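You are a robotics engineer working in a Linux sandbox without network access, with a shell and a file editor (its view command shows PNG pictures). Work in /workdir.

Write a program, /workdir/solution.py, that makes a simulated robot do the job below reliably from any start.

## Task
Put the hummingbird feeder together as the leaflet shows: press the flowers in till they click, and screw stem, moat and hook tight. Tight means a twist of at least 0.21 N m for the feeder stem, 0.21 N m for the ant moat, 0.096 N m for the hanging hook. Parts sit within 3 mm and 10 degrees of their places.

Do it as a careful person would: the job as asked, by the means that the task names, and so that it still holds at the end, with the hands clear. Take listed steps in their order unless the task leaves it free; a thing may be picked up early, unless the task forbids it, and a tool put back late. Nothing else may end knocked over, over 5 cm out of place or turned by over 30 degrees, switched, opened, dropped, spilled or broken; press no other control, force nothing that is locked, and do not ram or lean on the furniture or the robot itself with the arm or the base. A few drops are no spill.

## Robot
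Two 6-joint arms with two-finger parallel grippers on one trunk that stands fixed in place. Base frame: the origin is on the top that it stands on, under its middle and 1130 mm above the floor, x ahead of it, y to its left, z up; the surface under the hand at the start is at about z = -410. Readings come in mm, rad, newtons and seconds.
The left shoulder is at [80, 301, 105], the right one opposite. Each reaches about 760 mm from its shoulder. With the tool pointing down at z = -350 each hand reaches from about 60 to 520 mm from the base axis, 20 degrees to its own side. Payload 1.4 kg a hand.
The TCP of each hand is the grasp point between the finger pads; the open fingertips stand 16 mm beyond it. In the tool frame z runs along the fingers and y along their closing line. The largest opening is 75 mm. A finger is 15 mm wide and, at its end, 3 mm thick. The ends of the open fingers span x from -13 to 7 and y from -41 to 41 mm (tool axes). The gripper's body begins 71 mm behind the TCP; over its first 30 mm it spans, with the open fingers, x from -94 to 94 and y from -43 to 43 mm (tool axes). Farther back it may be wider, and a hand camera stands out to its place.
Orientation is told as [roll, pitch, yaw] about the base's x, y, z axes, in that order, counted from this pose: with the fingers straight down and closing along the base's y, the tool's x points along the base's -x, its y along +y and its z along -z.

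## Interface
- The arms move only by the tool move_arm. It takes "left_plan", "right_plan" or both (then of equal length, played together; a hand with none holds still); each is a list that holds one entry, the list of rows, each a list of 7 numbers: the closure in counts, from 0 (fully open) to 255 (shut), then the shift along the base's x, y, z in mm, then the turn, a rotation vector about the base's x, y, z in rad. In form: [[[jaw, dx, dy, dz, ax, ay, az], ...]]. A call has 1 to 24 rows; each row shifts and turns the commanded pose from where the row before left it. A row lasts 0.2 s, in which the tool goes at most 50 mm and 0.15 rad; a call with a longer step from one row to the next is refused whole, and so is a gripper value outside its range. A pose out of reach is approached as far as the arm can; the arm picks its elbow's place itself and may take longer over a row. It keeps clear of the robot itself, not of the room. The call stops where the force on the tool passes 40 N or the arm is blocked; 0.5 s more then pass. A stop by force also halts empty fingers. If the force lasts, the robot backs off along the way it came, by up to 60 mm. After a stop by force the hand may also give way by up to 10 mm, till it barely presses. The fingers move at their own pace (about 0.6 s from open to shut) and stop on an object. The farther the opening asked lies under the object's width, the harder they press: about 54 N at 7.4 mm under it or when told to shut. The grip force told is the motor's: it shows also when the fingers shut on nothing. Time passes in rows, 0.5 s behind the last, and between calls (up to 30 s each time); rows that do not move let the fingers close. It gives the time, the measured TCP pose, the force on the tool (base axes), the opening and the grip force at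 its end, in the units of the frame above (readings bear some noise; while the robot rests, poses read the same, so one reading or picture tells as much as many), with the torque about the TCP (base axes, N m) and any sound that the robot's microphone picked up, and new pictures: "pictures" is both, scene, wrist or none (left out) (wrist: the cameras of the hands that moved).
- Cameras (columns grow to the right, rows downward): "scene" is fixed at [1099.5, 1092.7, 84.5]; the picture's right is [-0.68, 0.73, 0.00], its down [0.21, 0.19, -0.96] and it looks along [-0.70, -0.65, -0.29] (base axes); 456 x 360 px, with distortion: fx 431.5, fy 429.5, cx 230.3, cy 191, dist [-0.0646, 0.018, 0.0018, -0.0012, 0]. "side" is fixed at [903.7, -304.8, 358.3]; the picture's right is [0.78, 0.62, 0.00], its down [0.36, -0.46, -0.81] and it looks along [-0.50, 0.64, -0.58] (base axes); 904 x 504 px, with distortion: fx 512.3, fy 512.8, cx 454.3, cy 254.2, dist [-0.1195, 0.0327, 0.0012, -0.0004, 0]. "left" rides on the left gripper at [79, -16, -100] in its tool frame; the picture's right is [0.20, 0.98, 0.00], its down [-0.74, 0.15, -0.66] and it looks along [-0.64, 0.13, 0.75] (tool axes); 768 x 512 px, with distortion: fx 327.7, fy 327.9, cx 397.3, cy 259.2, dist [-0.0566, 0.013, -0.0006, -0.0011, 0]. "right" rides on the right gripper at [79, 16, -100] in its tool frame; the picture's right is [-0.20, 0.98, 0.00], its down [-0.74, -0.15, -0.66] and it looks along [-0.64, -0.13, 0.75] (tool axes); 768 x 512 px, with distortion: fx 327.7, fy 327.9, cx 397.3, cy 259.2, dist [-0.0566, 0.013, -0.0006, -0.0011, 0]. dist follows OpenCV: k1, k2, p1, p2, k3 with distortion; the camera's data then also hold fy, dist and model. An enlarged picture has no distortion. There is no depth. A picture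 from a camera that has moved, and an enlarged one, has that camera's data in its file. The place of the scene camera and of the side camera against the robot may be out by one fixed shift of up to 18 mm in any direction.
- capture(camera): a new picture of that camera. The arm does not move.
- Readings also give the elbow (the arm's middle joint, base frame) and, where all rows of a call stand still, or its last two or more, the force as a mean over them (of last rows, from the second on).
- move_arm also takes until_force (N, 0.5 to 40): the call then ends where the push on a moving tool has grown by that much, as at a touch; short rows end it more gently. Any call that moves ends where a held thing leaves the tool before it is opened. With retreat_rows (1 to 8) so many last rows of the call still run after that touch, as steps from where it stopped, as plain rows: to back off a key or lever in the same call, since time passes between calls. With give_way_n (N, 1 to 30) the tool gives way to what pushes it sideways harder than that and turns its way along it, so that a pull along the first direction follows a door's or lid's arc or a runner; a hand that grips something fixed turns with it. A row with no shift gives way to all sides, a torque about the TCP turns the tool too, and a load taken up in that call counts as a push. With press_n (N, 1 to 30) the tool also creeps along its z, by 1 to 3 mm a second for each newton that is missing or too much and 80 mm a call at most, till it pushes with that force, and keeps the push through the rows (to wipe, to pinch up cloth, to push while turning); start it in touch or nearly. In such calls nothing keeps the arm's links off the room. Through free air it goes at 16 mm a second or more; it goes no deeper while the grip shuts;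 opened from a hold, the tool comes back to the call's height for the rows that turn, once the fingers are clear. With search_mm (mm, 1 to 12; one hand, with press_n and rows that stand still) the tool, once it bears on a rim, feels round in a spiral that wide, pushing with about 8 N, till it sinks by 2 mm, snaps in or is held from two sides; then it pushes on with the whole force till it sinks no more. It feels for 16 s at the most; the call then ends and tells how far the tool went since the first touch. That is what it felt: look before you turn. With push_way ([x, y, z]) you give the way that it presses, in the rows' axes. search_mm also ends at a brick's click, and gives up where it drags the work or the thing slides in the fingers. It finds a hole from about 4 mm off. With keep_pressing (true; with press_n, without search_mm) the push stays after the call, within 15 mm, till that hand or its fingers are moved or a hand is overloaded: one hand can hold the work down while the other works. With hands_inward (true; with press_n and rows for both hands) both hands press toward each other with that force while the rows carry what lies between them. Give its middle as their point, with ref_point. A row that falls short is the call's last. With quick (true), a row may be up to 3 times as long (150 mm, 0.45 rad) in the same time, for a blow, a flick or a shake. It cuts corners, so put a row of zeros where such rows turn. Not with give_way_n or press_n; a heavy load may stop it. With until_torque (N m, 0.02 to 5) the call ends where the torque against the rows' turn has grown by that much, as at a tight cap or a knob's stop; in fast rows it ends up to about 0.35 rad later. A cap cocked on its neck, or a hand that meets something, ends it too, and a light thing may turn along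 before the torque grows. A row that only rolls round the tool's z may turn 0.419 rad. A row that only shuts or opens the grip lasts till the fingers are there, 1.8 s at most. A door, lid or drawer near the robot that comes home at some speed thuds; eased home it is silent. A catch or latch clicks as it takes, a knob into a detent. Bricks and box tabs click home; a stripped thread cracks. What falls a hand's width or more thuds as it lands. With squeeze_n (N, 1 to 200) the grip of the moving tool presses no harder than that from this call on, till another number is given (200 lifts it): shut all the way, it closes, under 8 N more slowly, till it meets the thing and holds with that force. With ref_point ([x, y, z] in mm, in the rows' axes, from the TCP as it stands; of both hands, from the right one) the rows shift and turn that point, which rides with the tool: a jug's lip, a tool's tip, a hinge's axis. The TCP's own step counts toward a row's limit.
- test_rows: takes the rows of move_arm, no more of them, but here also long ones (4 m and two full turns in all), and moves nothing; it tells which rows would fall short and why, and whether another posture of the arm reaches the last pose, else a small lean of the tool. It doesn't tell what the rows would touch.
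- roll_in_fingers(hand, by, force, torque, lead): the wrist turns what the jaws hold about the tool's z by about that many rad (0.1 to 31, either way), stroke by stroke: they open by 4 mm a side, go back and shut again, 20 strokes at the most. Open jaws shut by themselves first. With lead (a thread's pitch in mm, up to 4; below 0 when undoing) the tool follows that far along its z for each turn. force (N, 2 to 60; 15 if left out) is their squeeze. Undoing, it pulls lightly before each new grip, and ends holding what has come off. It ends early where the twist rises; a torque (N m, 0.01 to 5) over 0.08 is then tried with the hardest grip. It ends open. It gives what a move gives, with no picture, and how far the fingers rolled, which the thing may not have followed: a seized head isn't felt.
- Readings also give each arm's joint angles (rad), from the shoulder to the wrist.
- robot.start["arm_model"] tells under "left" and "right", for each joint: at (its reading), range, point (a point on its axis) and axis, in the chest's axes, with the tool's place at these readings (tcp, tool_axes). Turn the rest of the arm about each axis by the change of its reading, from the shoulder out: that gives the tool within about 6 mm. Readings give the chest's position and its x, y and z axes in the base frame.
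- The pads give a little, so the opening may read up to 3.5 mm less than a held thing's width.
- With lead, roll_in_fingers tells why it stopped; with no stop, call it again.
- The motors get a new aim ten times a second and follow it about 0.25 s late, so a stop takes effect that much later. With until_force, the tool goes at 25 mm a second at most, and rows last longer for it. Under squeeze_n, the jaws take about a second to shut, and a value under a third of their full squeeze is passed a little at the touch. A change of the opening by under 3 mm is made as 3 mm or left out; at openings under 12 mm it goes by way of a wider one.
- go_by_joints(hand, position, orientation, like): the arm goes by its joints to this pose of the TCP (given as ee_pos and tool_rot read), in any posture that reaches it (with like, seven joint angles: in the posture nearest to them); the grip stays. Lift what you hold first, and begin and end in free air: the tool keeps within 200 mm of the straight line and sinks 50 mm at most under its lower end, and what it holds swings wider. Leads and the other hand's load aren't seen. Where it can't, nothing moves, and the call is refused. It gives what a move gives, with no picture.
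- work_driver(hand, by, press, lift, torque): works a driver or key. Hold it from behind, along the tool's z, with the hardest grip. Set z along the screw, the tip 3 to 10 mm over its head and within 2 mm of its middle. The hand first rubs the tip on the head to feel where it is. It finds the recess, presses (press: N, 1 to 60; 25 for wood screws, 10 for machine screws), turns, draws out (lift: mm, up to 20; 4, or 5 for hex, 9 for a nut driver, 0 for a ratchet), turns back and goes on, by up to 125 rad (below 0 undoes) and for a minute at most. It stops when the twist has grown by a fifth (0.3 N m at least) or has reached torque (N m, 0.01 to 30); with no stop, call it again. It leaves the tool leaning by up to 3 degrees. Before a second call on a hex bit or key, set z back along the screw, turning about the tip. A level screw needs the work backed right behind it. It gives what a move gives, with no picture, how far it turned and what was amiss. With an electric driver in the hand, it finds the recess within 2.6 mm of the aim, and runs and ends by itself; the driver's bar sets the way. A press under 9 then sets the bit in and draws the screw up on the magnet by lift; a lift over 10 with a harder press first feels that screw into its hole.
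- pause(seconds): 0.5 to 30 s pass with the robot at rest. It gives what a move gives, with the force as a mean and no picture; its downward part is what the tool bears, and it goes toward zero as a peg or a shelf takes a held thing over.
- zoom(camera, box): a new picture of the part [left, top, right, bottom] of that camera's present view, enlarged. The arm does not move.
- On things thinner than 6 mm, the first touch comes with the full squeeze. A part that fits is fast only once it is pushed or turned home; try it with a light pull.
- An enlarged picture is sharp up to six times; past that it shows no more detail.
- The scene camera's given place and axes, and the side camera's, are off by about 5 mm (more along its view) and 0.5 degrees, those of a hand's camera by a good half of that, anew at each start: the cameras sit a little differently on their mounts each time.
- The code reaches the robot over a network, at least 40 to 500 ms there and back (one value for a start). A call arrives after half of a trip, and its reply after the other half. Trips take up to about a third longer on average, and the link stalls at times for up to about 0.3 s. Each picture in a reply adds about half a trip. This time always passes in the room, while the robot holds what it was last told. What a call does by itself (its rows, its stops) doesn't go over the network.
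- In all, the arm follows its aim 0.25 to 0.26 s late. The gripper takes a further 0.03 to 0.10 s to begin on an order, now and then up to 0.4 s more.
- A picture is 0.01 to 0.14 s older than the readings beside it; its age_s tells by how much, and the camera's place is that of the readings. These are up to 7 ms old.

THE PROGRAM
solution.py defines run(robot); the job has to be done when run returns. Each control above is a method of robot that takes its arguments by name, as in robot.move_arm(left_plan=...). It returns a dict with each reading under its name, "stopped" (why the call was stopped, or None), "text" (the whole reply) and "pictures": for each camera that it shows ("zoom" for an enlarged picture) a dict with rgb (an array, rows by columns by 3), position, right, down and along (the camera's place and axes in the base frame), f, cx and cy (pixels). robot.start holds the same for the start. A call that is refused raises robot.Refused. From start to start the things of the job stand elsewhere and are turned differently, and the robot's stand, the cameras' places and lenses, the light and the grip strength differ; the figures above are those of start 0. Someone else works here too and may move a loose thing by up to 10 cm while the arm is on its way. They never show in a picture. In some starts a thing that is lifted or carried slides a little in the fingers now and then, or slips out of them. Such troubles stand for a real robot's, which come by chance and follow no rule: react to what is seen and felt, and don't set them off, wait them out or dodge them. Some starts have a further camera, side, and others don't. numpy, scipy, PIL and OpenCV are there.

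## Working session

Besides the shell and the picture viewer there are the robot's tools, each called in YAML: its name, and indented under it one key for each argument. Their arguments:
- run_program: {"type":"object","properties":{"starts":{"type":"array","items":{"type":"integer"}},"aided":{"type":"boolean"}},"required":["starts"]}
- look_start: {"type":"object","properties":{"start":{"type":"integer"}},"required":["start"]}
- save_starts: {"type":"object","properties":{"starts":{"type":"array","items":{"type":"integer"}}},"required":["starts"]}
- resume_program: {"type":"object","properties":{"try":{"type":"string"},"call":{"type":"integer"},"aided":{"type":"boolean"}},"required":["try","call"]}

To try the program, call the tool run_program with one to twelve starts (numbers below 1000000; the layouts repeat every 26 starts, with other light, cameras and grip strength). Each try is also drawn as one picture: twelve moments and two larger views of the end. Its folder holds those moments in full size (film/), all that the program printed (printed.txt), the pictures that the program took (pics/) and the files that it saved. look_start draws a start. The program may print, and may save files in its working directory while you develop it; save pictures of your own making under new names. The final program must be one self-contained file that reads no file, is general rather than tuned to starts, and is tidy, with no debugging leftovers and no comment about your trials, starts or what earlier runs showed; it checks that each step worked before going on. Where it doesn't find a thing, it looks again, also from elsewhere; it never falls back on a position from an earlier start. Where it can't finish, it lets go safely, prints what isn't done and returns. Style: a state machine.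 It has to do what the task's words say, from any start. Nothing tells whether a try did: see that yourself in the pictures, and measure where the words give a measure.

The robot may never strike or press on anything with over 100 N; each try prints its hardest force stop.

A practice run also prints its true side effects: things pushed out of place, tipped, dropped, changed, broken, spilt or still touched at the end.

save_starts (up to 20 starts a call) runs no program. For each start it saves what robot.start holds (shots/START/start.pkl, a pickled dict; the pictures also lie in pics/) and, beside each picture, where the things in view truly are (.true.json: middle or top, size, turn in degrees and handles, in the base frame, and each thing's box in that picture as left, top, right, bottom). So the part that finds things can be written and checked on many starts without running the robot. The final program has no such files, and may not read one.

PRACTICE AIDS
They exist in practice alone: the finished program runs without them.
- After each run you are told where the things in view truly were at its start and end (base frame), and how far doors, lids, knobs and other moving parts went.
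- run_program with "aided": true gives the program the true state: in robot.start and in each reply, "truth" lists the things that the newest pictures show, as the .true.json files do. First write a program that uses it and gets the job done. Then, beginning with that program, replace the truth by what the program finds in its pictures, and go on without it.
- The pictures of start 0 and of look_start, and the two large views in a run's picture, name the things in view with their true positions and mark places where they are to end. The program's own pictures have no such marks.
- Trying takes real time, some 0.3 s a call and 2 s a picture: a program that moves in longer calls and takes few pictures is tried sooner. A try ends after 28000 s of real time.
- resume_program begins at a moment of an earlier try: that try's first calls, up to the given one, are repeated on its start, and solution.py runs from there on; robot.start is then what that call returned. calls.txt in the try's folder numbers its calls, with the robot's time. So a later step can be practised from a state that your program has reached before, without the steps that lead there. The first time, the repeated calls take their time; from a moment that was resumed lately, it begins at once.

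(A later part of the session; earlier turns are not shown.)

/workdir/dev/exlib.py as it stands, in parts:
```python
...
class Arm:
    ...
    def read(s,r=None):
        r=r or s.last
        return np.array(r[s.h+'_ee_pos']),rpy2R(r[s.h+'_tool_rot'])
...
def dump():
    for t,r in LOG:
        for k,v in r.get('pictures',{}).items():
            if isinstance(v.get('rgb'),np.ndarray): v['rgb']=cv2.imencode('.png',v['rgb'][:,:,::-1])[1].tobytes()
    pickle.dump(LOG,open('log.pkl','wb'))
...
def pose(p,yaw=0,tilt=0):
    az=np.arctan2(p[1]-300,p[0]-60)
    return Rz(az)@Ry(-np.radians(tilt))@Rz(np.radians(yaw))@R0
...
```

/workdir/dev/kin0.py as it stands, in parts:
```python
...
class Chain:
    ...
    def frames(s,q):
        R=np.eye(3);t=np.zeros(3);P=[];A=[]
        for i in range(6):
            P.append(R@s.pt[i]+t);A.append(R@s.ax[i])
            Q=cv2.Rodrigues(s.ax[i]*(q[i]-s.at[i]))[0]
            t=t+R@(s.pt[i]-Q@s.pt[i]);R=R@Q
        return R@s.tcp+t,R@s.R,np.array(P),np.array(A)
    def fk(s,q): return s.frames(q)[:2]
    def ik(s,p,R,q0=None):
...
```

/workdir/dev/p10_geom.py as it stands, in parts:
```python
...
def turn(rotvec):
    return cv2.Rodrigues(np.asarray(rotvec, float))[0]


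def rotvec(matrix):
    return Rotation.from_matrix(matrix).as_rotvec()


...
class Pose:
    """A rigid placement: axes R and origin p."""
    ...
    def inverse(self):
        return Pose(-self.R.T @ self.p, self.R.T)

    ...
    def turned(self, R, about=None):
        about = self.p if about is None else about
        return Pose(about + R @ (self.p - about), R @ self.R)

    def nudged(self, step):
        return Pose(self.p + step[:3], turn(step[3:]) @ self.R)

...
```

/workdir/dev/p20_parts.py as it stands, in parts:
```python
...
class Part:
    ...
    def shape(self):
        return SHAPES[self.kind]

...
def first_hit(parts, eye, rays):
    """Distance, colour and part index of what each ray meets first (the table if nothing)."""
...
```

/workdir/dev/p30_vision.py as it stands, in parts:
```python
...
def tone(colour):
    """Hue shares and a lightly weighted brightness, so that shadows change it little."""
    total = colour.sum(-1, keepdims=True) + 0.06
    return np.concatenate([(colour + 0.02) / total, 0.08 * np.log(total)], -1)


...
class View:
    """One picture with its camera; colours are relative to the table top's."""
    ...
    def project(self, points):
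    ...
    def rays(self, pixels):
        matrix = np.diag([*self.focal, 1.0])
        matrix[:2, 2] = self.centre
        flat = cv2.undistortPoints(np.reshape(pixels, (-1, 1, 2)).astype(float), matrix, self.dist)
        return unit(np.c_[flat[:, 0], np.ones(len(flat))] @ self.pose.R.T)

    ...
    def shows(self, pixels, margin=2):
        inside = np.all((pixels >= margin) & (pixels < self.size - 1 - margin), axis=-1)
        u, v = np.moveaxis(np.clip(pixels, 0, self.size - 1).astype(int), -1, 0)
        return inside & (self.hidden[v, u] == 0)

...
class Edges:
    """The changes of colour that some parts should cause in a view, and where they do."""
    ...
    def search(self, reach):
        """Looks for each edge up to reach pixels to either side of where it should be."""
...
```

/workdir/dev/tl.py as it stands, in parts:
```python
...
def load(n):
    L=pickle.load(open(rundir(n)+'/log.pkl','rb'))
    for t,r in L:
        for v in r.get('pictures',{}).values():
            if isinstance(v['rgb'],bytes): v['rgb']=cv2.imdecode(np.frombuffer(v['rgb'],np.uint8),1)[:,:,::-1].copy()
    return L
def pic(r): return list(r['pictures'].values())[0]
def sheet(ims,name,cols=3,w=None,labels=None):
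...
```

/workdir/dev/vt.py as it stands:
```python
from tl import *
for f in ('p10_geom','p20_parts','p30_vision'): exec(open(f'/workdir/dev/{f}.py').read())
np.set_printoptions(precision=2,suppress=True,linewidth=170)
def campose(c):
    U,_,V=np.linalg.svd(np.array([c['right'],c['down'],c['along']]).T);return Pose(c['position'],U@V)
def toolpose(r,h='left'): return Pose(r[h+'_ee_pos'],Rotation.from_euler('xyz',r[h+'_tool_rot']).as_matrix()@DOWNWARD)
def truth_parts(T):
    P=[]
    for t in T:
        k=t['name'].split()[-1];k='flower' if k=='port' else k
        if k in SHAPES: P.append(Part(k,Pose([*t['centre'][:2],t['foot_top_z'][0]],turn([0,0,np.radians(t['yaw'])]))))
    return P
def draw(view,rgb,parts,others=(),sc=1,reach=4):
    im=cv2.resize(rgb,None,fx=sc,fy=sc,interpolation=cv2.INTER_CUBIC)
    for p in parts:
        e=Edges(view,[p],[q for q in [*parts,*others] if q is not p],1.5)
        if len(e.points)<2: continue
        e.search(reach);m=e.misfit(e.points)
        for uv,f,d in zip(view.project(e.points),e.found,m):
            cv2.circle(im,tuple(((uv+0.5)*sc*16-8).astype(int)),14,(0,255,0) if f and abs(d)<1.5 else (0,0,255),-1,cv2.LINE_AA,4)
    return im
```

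```bash
cd /workdir/dev; cat > an7.py <<'E'
from vt import *
import sys,time
def coarse(v,P):
    cl=np.argmin(((tone(v.colour)[:,:,None,:3]-TONES[:,:3])**2).sum(-1),2)
    G=np.mgrid[8:760:6,8:500:6].reshape(2,-1).T;_,cc,_=first_hit(P,v.pose.p,v.rays(G));m=np.isin(cc,(1,2,3));X=v.pose.p+200*v.rays(G[m]);cc=cc[m]
    if m.sum()<30: return False
    base=v.pose;best=None
    for a in np.arange(-.1,.1,.01):
      for b in np.arange(-.1,.1,.01):
        v.pose=Pose(base.p,base.R@turn([a,b,0]));uv=v.project(X);ok=v.shows(uv);u=uv[ok].astype(int)
        s=np.sum(cl[u[:,1],u[:,0]]==cc[ok])
        if best is None or s>best[0]: best=(s,v.pose)
    v.pose=best[1];return True
OUT={}
for s in (0,29,58,87):
    L=load(f'7_{s}');T=L[0][1]['truth'];D=[]
    c=L[0][1]['pictures']['left'];tb=np.median(c['rgb'][20:120,150:600].reshape(-1,3),0)
    for i,(t,r) in enumerate(L):
        if t!='v': continue
        c=r['pictures']['left'];v=View(c,campose(c),tb);P=truth_parts(T);P0=truth_parts(T)
        v.hidden[:]=cv2.dilate((v.colour.max(2)<0.55).astype(np.uint8),np.ones((7,7)));v.hidden[:190]=0
        base=v.pose;p0=P[0].pose
        if not coarse(v,P): continue
        sh,cov=fit(v,P,slack=14,shift=20,tilt=0.1,spin=0.1)
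        v.pose=p0@P[0].pose.inverse@v.pose
        E=[]
        for k,p in enumerate(P0):
            if p.kind=='flower': continue
            e=Edges(v,[p],[q for q in P0 if q is not p],2.5)
            if len(e.points)<10: continue
            e.search(4);ok=e.found
            E.append((k,e.points[ok],e.pixels[ok],e.normal[ok],e.weight[ok]))
        D.append(dict(share=sh,true=(v.pose.p,v.pose.R),read=(base.p,base.R),r={k:x for k,x in r.items() if k not in('pictures','truth')},E=E,cam={k:x for k,x in c.items() if k!='rgb'}))
    print(s,np.array([d['share'] for d in D]))
    OUT[s]=(D,L[0][1]['arm_model'],T)
pickle.dump(OUT,open('cal7.pkl','wb'))
L=load('7_0')
sheet([pic(r)['rgb'] for t,r in L if t in('gscene',)]+[pic(r)['rgb'][:,133:771] for t,r in L if t in('gside',)],'f1',4,456)
sheet([pic(r)['rgb'] for t,r in L if t.startswith('jz')],'f2',2)
E
python3 an7.py
```

```text
Traceback (most recent call last):
  File "/workdir/dev/an7.py", line 23, in <module>
    if not coarse(v,P): continue
           ~~~~~~^^^^^
  File "/workdir/dev/an7.py", line 5, in coarse
    G=np.mgrid[8:760:6,8:500:6].reshape(2,-1).T;_,cc,_=first_hit(P,v.pose.p,v.rays(G));m=np.isin(cc,(1,2,3));X=v.pose.p+200*v.rays(G[m]);cc=cc[m]
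                                                                                                                            ~~~~~~^^^^^^
  File "<string>", line 40, in rays
cv2.error: OpenCV(4.12.0) /io/opencv/modules/calib3d/src/undistort.dispatch.cpp:347: error: (-215:Assertion failed) CV_IS_MAT(_src) && CV_IS_MAT(_dst) && (_src->rows == 1 || _src->cols == 1) && (_dst->rows == 1 || _dst->cols == 1) && _src->cols + _src->rows - 1 == _dst->rows + _dst->cols - 1 && (CV_MAT_TYPE(_src->type) == CV_32FC2 || CV_MAT_TYPE(_src->type) == CV_64FC2) && (CV_MAT_TYPE(_dst->type) == CV_32FC2 || CV_MAT_TYPE(_dst->type) == CV_64FC2) in function 'cvUndistortPointsInternal'
```

View /workdir/pics/f1.png

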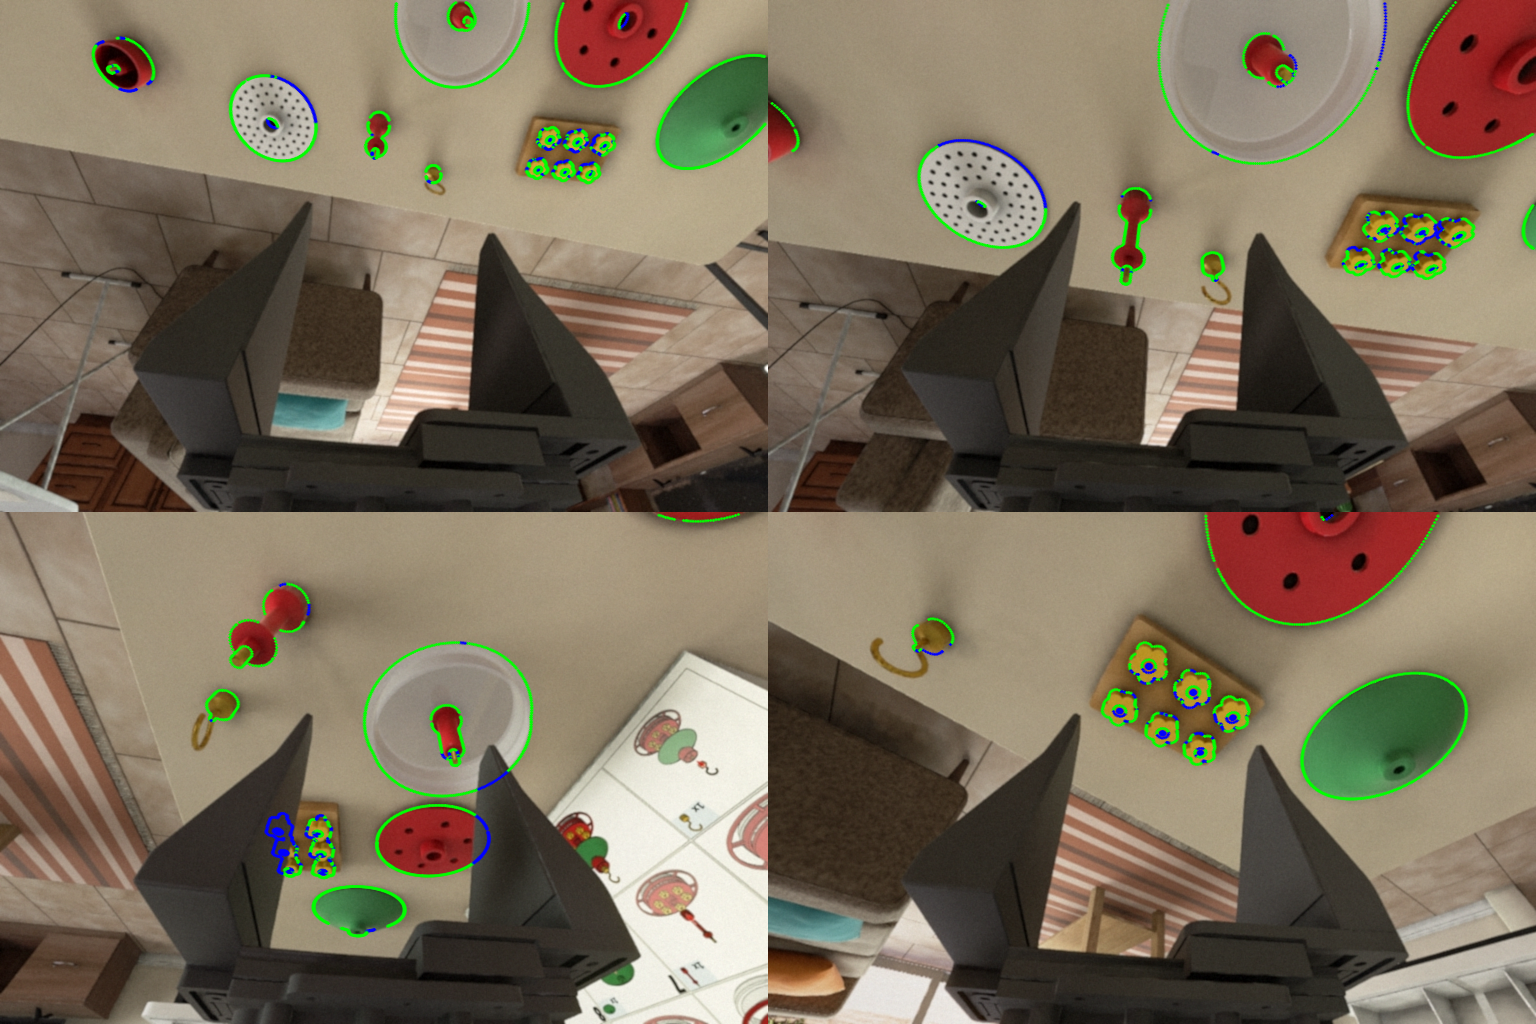

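View /workdir/pics/f2.png

```text
The path /workdir/pics/f2.png does not exist. Please provide a valid path.
```

```bash
cd /workdir/dev; sed -i 's/m=np.isin(cc,(1,2,3));X=v.pose.p+200\*v.rays(G\[m\]);cc=cc\[m\]/m=np.isin(cc,(1,2,3));X=v.pose.p+200*v.rays(G)[m];cc=cc[m]/' an7.py; python3 an7.py
```

```text
0 [0.67 0.8  0.88 0.76 0.69 0.53 0.68 0.68 0.93 0.75 0.72 0.79 0.65 0.74 0.7  0.76 0.73 0.92 0.71 0.83 0.84 0.73 0.76 0.69 0.7  0.72 0.96 0.77 0.69 0.69 0.84 0.81 0.73
 0.83 0.74 0.8  0.69 0.7  0.79 0.68 0.81 0.92 0.7  0.81]
29 [0.72 0.83 1.   0.77 0.58 0.52 0.71 0.66 0.95 0.69 0.65 0.62 0.51 0.69 0.72 0.76 0.71 1.   0.73 0.83 0.8  0.74 0.71 0.65 0.74 0.68 0.99 0.78 0.69 0.71 0.84 0.71 0.77
 0.81 0.68 0.73 0.67 0.68 0.72 0.7  0.24 0.93 0.67 0.84]
58 [0.66 0.17 0.95 0.39 0.28 0.66 0.26 0.75 1.   0.19 0.78 0.28 0.65 0.73 0.71 0.71 0.17 0.83 0.74 0.25 0.77 0.77 0.67 0.79 0.66 0.21 0.96 0.39 0.38 0.65 0.82 0.25 0.16
 0.77 0.61 0.19 0.22 0.67 0.65 0.31 0.68 0.37 0.36 0.76 0.88]
87 [0.67 0.84 0.94 0.78 0.73 0.64 0.7  0.67 1.   0.74 0.72 0.79 0.74 0.66 0.71 0.74 0.68 0.98 0.87 0.81 0.78 0.74 0.73 0.68 0.7  0.64 0.92 0.74 0.72 0.76 0.85 0.9  0.8
 0.8  0.68 0.71 0.64 0.68 0.77 0.66 0.8  0.9  0.72 0.93]
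```

```bash
cd /workdir/dev; cat > an7b.py <<'E'
from vt import *
from kin0 import Chain
from scipy.optimize import least_squares
O=pickle.load(open('cal7.pkl','rb'))
for s,(D,M,T) in O.items():
    print('START',s)
    for d in D[:14]:
        E=Pose(*d['true'])@Pose(*d['read']).inverse;tp=toolpose(d['r'])
        print(f"{d['share']:.2f}",np.array(d['r']['left_joint angles'])[[0,1,3,4,5,6]],'dTCP',E(tp.p)-tp.p,'rot',np.degrees(rotvec(E.R)))
    m=[toolpose(d['r']).inverse@Pose(*d['read']) for d in D]
    print('mount',np.mean([x.p for x in m],0),np.std([x.p for x in m],0),np.mean([rotvec(x.R) for x in m],0).round(4).tolist(),np.degrees(np.std([rotvec(x.R) for x in m],0)))
E
python3 an7b.py
```

```text
START 0
0.67 [-0.34  1.2   2.27 -0.87  1.57 -0.01] dTCP [ 1.32 -3.9  -1.02] rot [ 1.14 -0.41 -1.92]
0.80 [0.45 1.22 1.23 0.69 1.58 0.36] dTCP [ 1.53  5.22 -1.24] rot [ 0.37 -0.78 -2.2 ]
0.88 [-0.97  1.22  1.23  0.68  1.58  0.59] dTCP [ 5.7  -6.7  -6.06] rot [-0.4  -0.32 -2.39]
0.76 [-0.49  1.07  2.08 -0.57  1.57 -0.03] dTCP [ 1.06 -3.62 -1.18] rot [ 0.93  0.17 -1.41]
0.69 [0.11 1.28 1.33 0.52 1.58 0.  ] dTCP [ 0.14  1.71 -1.5 ] rot [ 0.36 -0.95 -2.14]
0.53 [0.03 0.99 2.08 0.08 1.57 0.91] dTCP [-0.57 -0.88 -0.99] rot [ 0.01 -0.43 -2.49]
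0.68 [0.   1.19 1.87 0.08 1.57 0.25] dTCP [-0.06 -1.73 -1.85] rot [ 0.43 -1.12 -2.17]
0.68 [-0.12  0.89  1.94 -0.01  1.57  0.01] dTCP [-0.47 -2.03 -1.44] rot [ 0.88 -0.38 -2.16]
0.93 [-0.82  1.4   1.4  -0.24  1.57 -0.  ] dTCP [  2.83 -10.61  -7.66] rot [ 1.93 -0.08 -1.5 ]
0.75 [-0.56  1.29  0.99  1.13  1.57  0.  ] dTCP [ 0.47 -1.98 -4.91] rot [-0.34 -1.36 -1.99]
0.72 [0.11 0.94 1.66 0.55 1.56 0.19] dTCP [-0.13  2.09 -1.46] rot [ 0.12 -0.43 -2.13]
0.79 [0.22 1.2  1.35 0.57 1.57 0.01] dTCP [ 0.05  3.15 -1.63] rot [ 0.29 -0.84 -2.  ]
0.65 [0.02 1.46 0.74 0.93 1.57 0.  ] dTCP [-0.26 -0.4  -2.49] rot [ 0.29 -0.83 -2.29]
0.74 [-0.65  0.99  1.67  0.5   1.58  0.01] dTCP [ 0.85 -5.04 -3.62] rot [-0.19 -0.71 -2.26]
mount [  79.05  -17.07 -101.23] [0.47 0.43 0.22] [-0.5989, -0.4872, 1.3023] [0.05 0.05 0.04]
START 29
0.72 [-0.35  1.2   2.27 -0.87  1.57 -0.01] dTCP [-0.98 -2.07  1.67] rot [ 1.77 -0.13 -0.56]
0.83 [0.46 1.22 1.24 0.67 1.58 0.36] dTCP [2.73 4.18 2.11] rot [ 1.63 -1.28 -1.61]
1.00 [-0.97  1.22  1.24  0.67  1.58  0.59] dTCP [ 0.11 -6.03 -4.78] rot [ 0.37  0.97 -1.76]
0.77 [-0.48  1.07  2.09 -0.58  1.57 -0.04] dTCP [-3.71 -2.86  1.74] rot [ 1.41  0.07 -0.43]
0.58 [ 0.11  1.28  1.34  0.51  1.57 -0.  ] dTCP [1.29 1.71 1.65] rot [ 1.84 -1.24 -1.55]
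0.52 [0.03 0.99 2.09 0.07 1.57 0.9 ] dTCP [0.5  1.09 1.23] rot [ 1.37 -0.11 -1.86]
0.71 [-0.    1.19  1.87  0.08  1.57  0.25] dTCP [0.96 0.81 0.98] rot [ 1.84 -0.99 -1.59]
0.66 [-0.12  0.89  1.94 -0.01  1.58  0.01] dTCP [-2.45 -0.4   1.06] rot [ 1.98 -0.72 -1.05]
0.95 [-0.83  1.39  1.41 -0.24  1.57 -0.01] dTCP [-0.78 -9.4  -5.17] rot [1.75 0.4  0.48]
0.69 [-0.55  1.29  0.99  1.13  1.58  0.  ] dTCP [-0.49  0.49 -2.22] rot [ 1.05 -0.46 -1.98]
0.65 [0.11 0.95 1.66 0.54 1.56 0.19] dTCP [0.1  1.46 1.78] rot [ 1.67 -0.9  -1.72]
0.62 [0.22 1.2  1.35 0.58 1.57 0.01] dTCP [2.34 3.28 1.79] rot [ 1.63 -0.87 -1.4 ]
0.51 [ 0.02  1.45  0.75  0.93  1.57 -0.  ] dTCP [3.58 0.25 0.25] rot [ 1.8  -0.04 -1.38]
0.69 [-0.65  0.99  1.67  0.49  1.58  0.  ] dTCP [-2.4  -2.84 -1.72] rot [ 1.08 -0.04 -1.78]
mount [  79.31  -17.11 -101.47] [0.55 0.56 0.23] [-0.6011, -0.4879, 1.3032] [0.06 0.06 0.05]
START 58
0.66 [-0.34  1.21  2.27 -0.87  1.58 -0.  ] dTCP [ 7.63 -3.59 -3.38] rot [-4.36 -1.27  5.22]
0.17 [0.46 1.23 1.22 0.69 1.58 0.36] dTCP [35.73  1.22  7.83] rot [-0.53  7.84 -0.64]
0.95 [-0.98  1.22  1.23  0.68  1.57  0.59] dTCP [10.23  2.91 -7.03] rot [-1.95 -0.91  6.63]
0.39 [-0.48  1.07  2.09 -0.58  1.58 -0.04] dTCP [ 3.32 -2.74 -0.84] rot [-4.52 -0.61  3.53]
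0.28 [0.11 1.28 1.34 0.52 1.58 0.  ] dTCP [-18.22   8.    -3.52] rot [-1.29 -8.27 -1.1 ]
0.66 [0.03 0.99 2.08 0.08 1.57 0.9 ] dTCP [ 7.24  0.44 -3.18] rot [-1.18  0.32  6.61]
0.26 [0.   1.19 1.86 0.08 1.57 0.25] dTCP [-5.94 -6.77 -9.29] rot [-0.3  -0.46  3.94]
0.75 [-0.12  0.89  1.95 -0.01  1.58  0.01] dTCP [ 4.14 -3.69 -3.76] rot [-3.14  0.04  6.03]
1.00 [-0.83  1.4   1.4  -0.24  1.57 -0.01] dTCP [ 7.    0.51 -8.26] rot [-3.11 -3.02 -5.1 ]
0.19 [-0.55  1.29  0.99  1.13  1.58  0.  ] dTCP [ -5.79 -15.72   1.06] rot [-0.93 -2.04 -2.46]
0.78 [0.11 0.95 1.66 0.55 1.57 0.19] dTCP [ 3.12 -1.63 -3.54] rot [-1.06  0.35  6.77]
0.28 [0.22 1.2  1.35 0.58 1.57 0.01] dTCP [2.96 2.52 6.51] rot [-1.4  -3.36  2.76]
0.65 [ 0.02  1.45  0.76  0.92  1.57 -0.  ] dTCP [ 3.62 -1.89 -4.86] rot [-1.16  0.72  6.63]
0.73 [-0.66  0.99  1.67  0.49  1.58  0.  ] dTCP [ 7.73 -3.39 -5.36] rot [-1.47 -0.71  6.8 ]
mount [  77.93  -15.79 -101.14] [0.47 0.5  0.29] [-0.6002, -0.4879, 1.3042] [0.04 0.04 0.04]
START 87
0.67 [-0.35  1.2   2.28 -0.87  1.58 -0.  ] dTCP [-0.35  0.85  0.4 ] rot [-0.88 -1.22  0.19]
0.84 [0.46 1.22 1.23 0.68 1.58 0.36] dTCP [0.09 6.81 3.28] rot [-1.65 -0.43  0.43]
0.94 [-0.98  1.21  1.24  0.68  1.58  0.58] dTCP [-2.12  2.67 -1.77] rot [-0.94 -1.37  0.67]
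0.78 [-0.48  1.07  2.09 -0.57  1.58 -0.04] dTCP [-1.    3.41  2.14] rot [-1.14 -0.93  0.38]
0.73 [ 0.11  1.28  1.35  0.5   1.58 -0.  ] dTCP [1.36 3.85 1.7 ] rot [-1.02 -0.74  0.71]
0.64 [0.03 0.99 2.09 0.07 1.57 0.9 ] dTCP [-0.94  2.17  0.65] rot [-1.05 -1.08  0.53]
0.70 [-0.    1.19  1.86  0.08  1.57  0.25] dTCP [1.41 2.07 0.09] rot [-0.97 -1.21  0.73]
0.67 [-0.12  0.9   1.93 -0.01  1.57 -0.  ] dTCP [0.09 2.55 2.01] rot [-1.24 -0.51  0.39]
1.00 [-0.83  1.39  1.41 -0.25  1.57 -0.  ] dTCP [-4.84 -1.97 -3.46] rot [ 0.43 -2.01  0.21]
0.74 [-0.55  1.29  0.99  1.12  1.58 -0.  ] dTCP [-1.46  5.06 -1.3 ] rot [-0.57 -1.92  1.18]
0.72 [0.11 0.94 1.68 0.54 1.56 0.19] dTCP [1.13 3.39 1.65] rot [-1.25 -0.56  0.88]
0.79 [0.22 1.19 1.36 0.58 1.57 0.01] dTCP [1.52 5.39 1.63] rot [-1.46 -0.44  0.95]
0.74 [ 0.02  1.46  0.73  0.94  1.57 -0.  ] dTCP [0.1  3.82 1.23] rot [-1.2  -0.76  0.71]
0.66 [-0.65  0.99  1.67  0.49  1.58  0.01] dTCP [-1.97  3.06 -0.47] rot [-0.81 -1.61  0.93]
mount [  77.49  -16.62 -101.4 ] [0.51 0.68 0.32] [-0.5997, -0.4876, 1.3042] [0.04 0.04 0.04]
```

View /workdir/pics/f1.png

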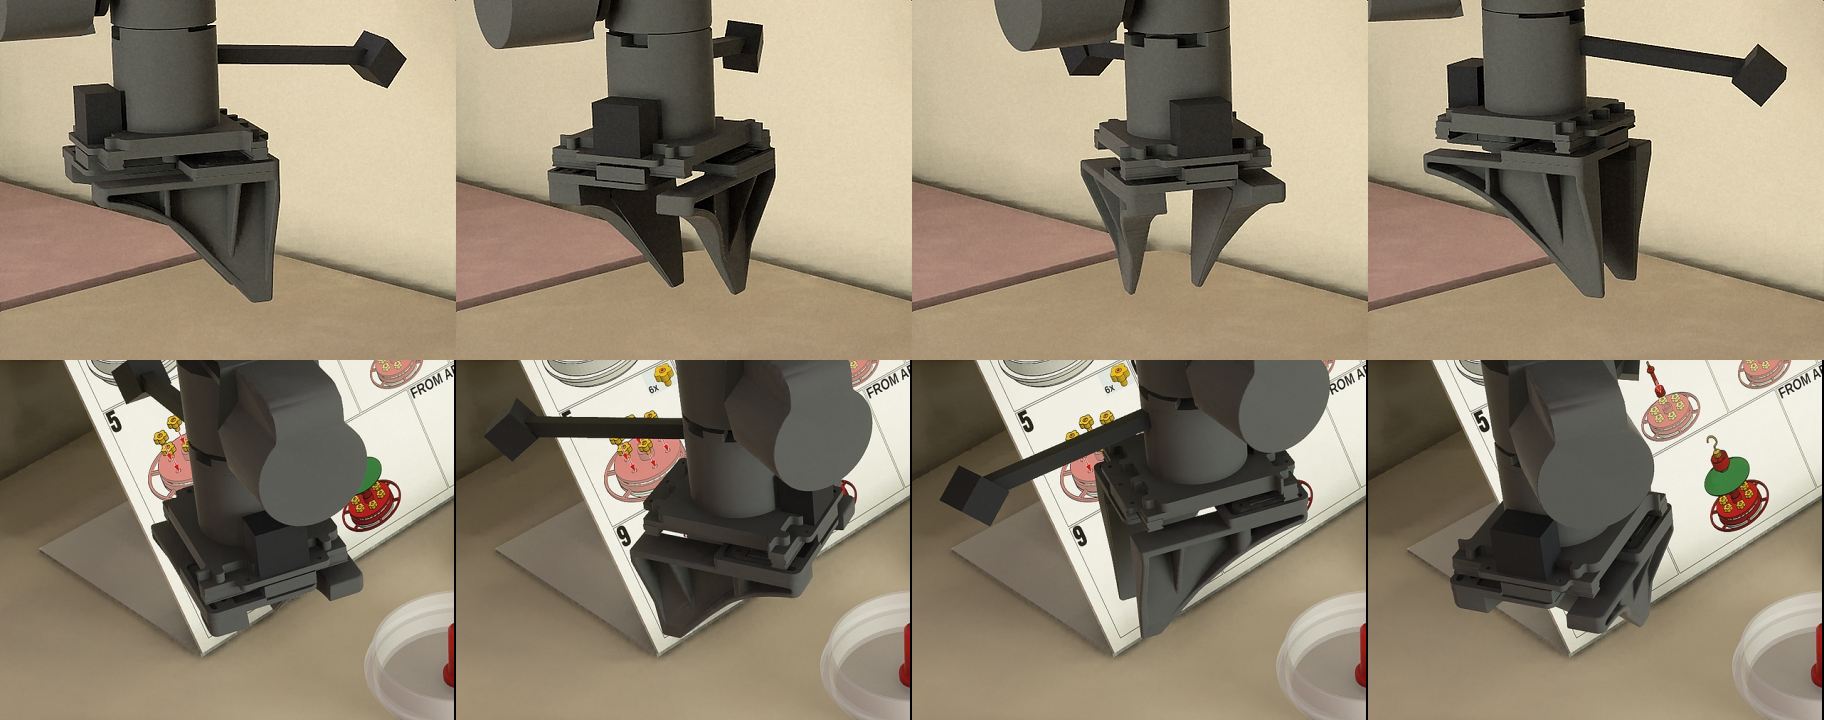

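View /workdir/pics/f2.png

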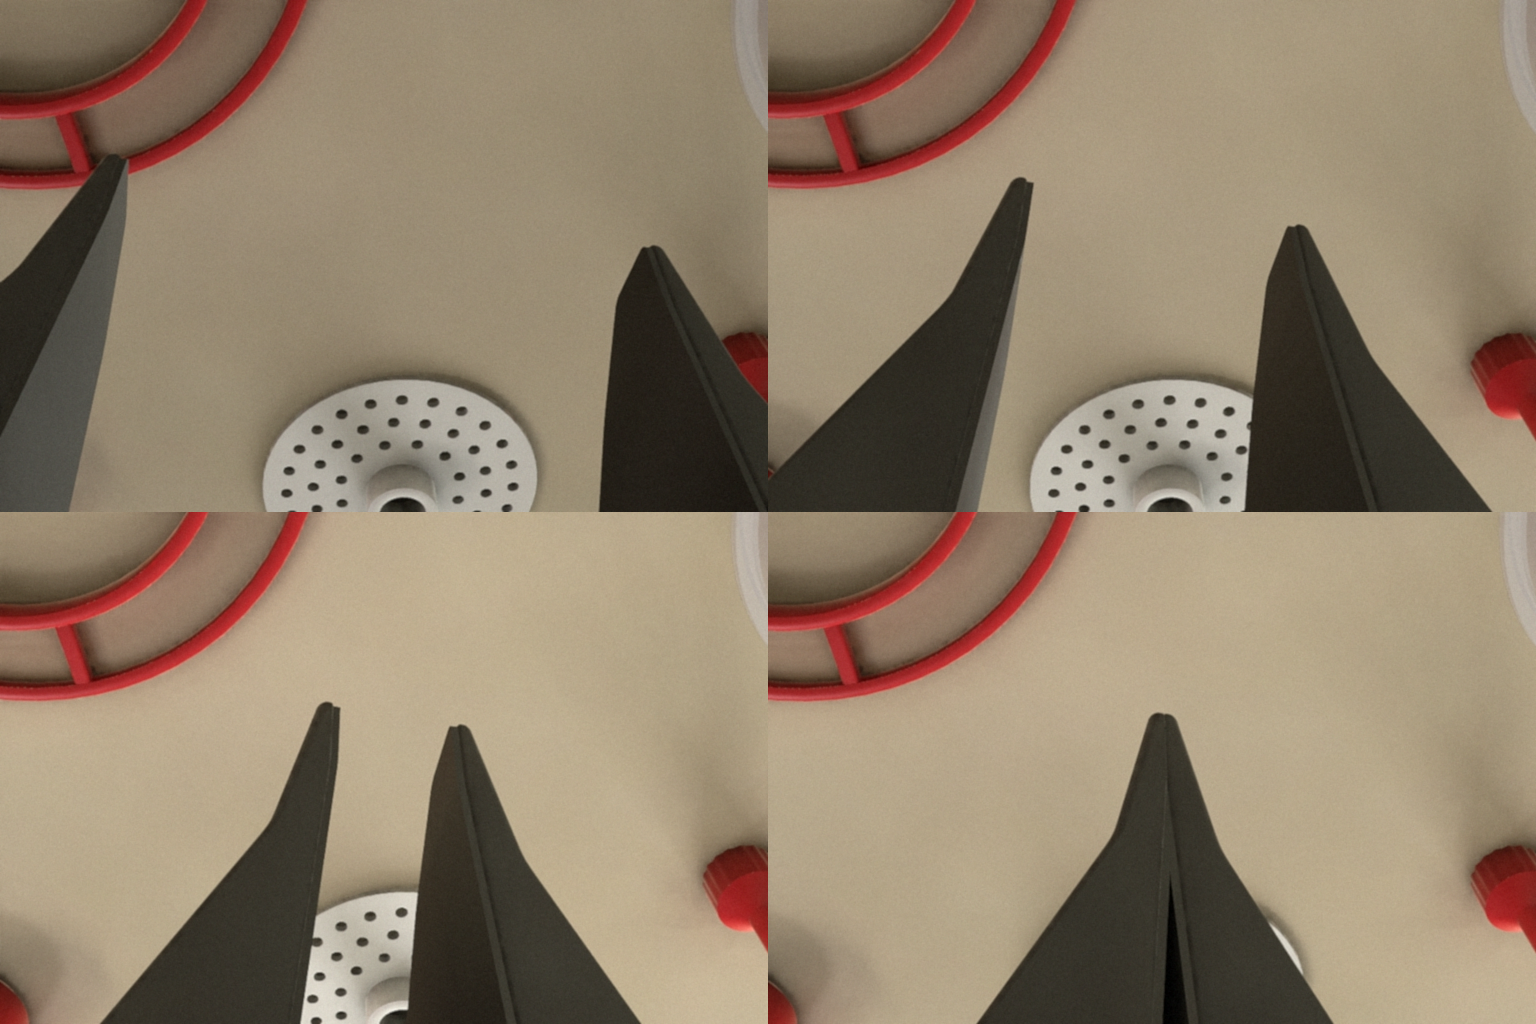

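```bash
cd /workdir/dev; python3 - <<'E'
import re
s=open('an7.py').read()
s=s.replace("base=v.pose;p0=P[0].pose\n","base=v.pose;p0=P[0].pose\n        if s==58: tp=toolpose(r);v.pose=v.pose.turned(turn(tp.axis*-0.115),tp.p)\n")
s=s[:s.index("L=load('7_0')")]
open('an7.py','w').write(s)
E
python3 an7.py >/dev/null; cat > an7c.py <<'E'
from vt import *
from kin0 import Chain
from scipy.optimize import least_squares
O=pickle.load(open('cal7.pkl','rb'))
class V(View):
    def __init__(s,c):
        s.focal=np.array([c['f'],c['fy']]);s.centre=np.array([c['cx'],c['cy']]);s.dist=np.array(c['dist'])
def prep(s):
    D,M,T=O[s];C=Chain(M['left'],np.array([0,0,105.]))
    D=[d for d in D if d['share']>0.55 and len(d['E'])>=2]
    m=[toolpose(d['r']).inverse@Pose(*d['read']) for d in D];mount=Pose(np.mean([x.p for x in m],0),turn(np.mean([rotvec(x.R) for x in m],0)))
    for d in D:
        d['qj']=np.array(d['r']['left_joint angles'])[C.idx];tp=toolpose(d['r'])
        d['qe']=C.ik(tp.p,tp.R,d['qj'])[0];t2=Pose(*d['read'])@mount.inverse;d['qk']=C.ik(t2.p,t2.R,d['qj'])[0]
        d['qc']=C.ik(*d['r']['cmd'],d['qj'])[0]
        p,R,P,A=C.frames(d['qj'])
        # gravity torques from rough masses
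        ms=[(1.5,(P[1]+P[2])/2,1),(1.0,(P[2]+P[3])/2,2),(0.45,(P[3]+P[4])/2,3),(0.4,P[5],4),(0.6,P[5]+R[:,2]*40,5)]
        d['tg']=np.array([sum(np.dot(A[j],np.cross(c-P[j],[0,0,-9.81*mm]))/1000 for mm,c,k in ms if k>=j) for j in range(6)])
        d['v']=V(d['cam']);d['k']=np.concatenate([[e[0]]*len(e[1]) for e in d['E']]).astype(int)[::3]
        for i,n in enumerate(('X','U','N','W')): d[n]=np.concatenate([e[i+1] for e in d['E']])[::3]
    return D,C,mount,len(T)
def solve(s,key,feat,PR):
    D,C,mount,n=PR
    nf=feat(D[0]).shape[1]
    def cam(x,d):
        return Pose(*C.fk(d[key]+x[:6]+feat(d)@x[12:12+nf]))@mount.nudged(x[6:12])
    def res(x):
        off=np.c_[x[12+nf:].reshape(-1,2),np.zeros(n)];o=[]
        for d in D:
            d['v'].pose=cam(x,d);o.append(np.sum((d['v'].project(d['X']+off[d['k']])-d['U'])*d['N'],1)*np.sqrt(d['W']))
        return np.concatenate(o+[x[:6]/0.1,x[6:9]/3,x[9:12]/0.1,x[12:12+nf]/0.1,x[12+nf:]/0.1])
    r=least_squares(res,np.zeros(12+nf+2*n),loss='soft_l1',f_scale=0.7,x_scale='jac',max_nfev=12);x=r.x
    print(s,key,'mad px',np.mean(np.minimum(np.abs(r.fun),3)).round(3),'off',np.degrees(x[:6]),'mnt',x[6:9],np.degrees(x[9:12]),'f',x[12:12+nf]*1000)
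    return x,cam
if __name__=='__main__':
  for s in O:
    PR=prep(s);D=PR[0]
    print('qe-qj',np.std([d['qe']-d['qj'] for d in D],0)*1000,'qk-qj',np.std([d['qk']-d['qj'] for d in D],0)*1000,'qk-qe',np.std([d['qk']-d['qe'] for d in D],0)*1000)
    none=lambda d:np.zeros((6,0))
    sag=lambda d:np.diag(d['tg'])[:,1:4]
    sb=lambda d:np.c_[sag(d),np.diag(np.tanh((d['qc']-d['qk'])/0.003))]
    for key in ('qj','qe','qk'): solve(s,key,none,PR)
    solve(s,'qk',sag,PR);solve(s,'qk',sb,PR)
E
time python3 an7c.py
```

```text
qe-qj [0.72 1.1  1.65 1.39 0.79 0.96] qk-qj [0.98 1.5  3.72 1.84 0.7  1.05] qk-qe [0.77 1.98 4.25 2.39 0.89 0.94]
0 qj mad px 1.062 off [-0.11  0.3   0.72 -0.79 -0.3  -1.45] mnt [ 3.71  0.15 -3.24] [-0.44 -0.22  0.99] f []
0 qe mad px 1.0 off [-0.05  0.17  1.   -0.97 -0.29 -1.53] mnt [ 3.33 -0.18 -3.09] [-0.39 -0.24  0.9 ] f []
0 qk mad px 0.995 off [-0.38  0.26  0.98 -1.03 -0.28 -1.04] mnt [ 3.66 -0.28 -3.61] [-0.42 -0.16  1.33] f []
0 qk mad px 0.974 off [-0.16  0.26  0.58 -0.72 -0.17 -1.34] mnt [ 3.21 -0.45 -3.76] [-0.31 -0.13  0.96] f [0.3  0.52 0.59]
0 qk mad px 0.838 off [-0.11  0.22  0.5  -0.64 -0.14 -1.37] mnt [ 3.26  0.01 -2.85] [-0.27 -0.23  0.9 ] f [ 0.28  0.53  1.06 -3.05 -0.26  0.87  0.59 -0.03 -0.95]
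qe-qj [0.79 1.   1.76 1.55 0.78 0.91] qk-qj [1.16 2.3  5.38 3.66 0.87 1.07] qk-qe [1.13 2.57 5.61 4.04 1.07 1.23]
29 qj mad px 1.1 off [ 1.14  0.27  0.63 -0.68  1.42 -1.03] mnt [ 1.54  1.35 -4.9 ] [-0.31 -0.29  0.31] f []
29 qe mad px 1.022 off [ 1.01  0.38  0.58 -0.63  1.36 -1.57] mnt [ 1.    0.07 -5.1 ] [-0.3  -0.31 -0.14] f []
29 qk mad px 0.993 off [ 0.64  0.54  0.46 -0.62  1.35 -1.38] mnt [ 1.29  0.01 -5.97] [-0.28 -0.3   0.03] f []
29 qk mad px 0.948 off [ 0.55  0.6   0.59 -0.94  1.37 -1.36] mnt [ 1.79  0.85 -5.44] [-0.21 -0.54  0.01] f [0.08 1.69 2.3 ]
29 qk mad px 0.895 off [ 0.9   0.01  0.48 -0.57  1.27 -1.22] mnt [ 2.48  1.11 -4.07] [-0.31 -0.59  0.19] f [ 0.78  0.62  6.28 -2.11 -0.64  0.28  0.62 -0.85 -0.88]
qe-qj [0.71 0.85 1.44 1.27 0.66 0.83] qk-qj [1.29 1.39 3.02 1.62 0.64 1.33] qk-qe [1.2  1.46 3.16 1.89 0.68 1.38]
58 qj mad px 0.912 off [-0.8   0.38  0.12 -0.03 -1.35  5.43] mnt [-0.05 -2.52 -0.91] [-0.04 -0.03 -1.12] f []
58 qe mad px 0.881 off [-1.16  0.36  0.1   0.02 -1.55  5.39] mnt [-0.17 -3.83 -0.67] [-0.3  -0.04 -0.99] f []
58 qk mad px 0.895 off [-0.72  0.41  0.12 -0.01 -1.44  5.44] mnt [-0.96 -2.3  -0.96] [-0.16 -0.05 -1.01] f []
58 qk mad px 0.846 off [-0.69  0.1   0.16  0.03 -1.47  5.43] mnt [-1.01 -2.23  0.78] [-0.19 -0.09 -1.01] f [0.11 0.75 8.31]
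58 qk mad px 0.988 off [-0.25  0.03  0.02  0.04 -0.94  5.42] mnt [-1.29 -0.12  0.38] [ 0.34  0.03 -1.48] f [ 0.06  0.3   8.92 -3.05 -0.61 -0.06  0.26 -1.1  -3.23]
qe-qj [0.74 0.93 1.81 1.55 0.69 0.95] qk-qj [1.82 1.58 3.06 1.86 0.65 1.96] qk-qe [1.86 1.63 3.11 2.   0.64 1.94]
87 qj mad px 0.974 off [-0.78  0.82 -0.55 -0.61 -1.2  -2.6 ] mnt [-1.05 -2.45 -7.44] [ 0.09  0.13 -2.91] f []
87 qe mad px 0.919 off [-0.68  0.53 -0.35 -0.55 -1.2  -0.06] mnt [ 0.88  2.76 -5.54] [ 0.08 -0.01 -0.28] f []
87 qk mad px 0.901 off [-0.61  0.6  -0.36 -0.58 -1.12 -0.04] mnt [ 0.07  3.21 -5.7 ] [ 0.2  -0.06 -0.32] f []
87 qk mad px 0.872 off [-0.58  0.25 -0.25 -0.65 -1.23 -0.27] mnt [-0.3   2.21 -4.28] [ 0.06 -0.07 -0.49] f [0.2  0.81 7.61]
87 qk mad px 0.829 off [-0.64  0.36 -0.35 -0.72 -1.17 -0.1 ] mnt [-0.23  3.05 -4.38] [ 0.12 -0.14 -0.42] f [ 0.16  1.25  9.05 -1.9  -0.38 -0.32 -0.45 -0.88 -0.42]
real	0m57.599s
user	1m20.716s
sys	0m0.132s
```

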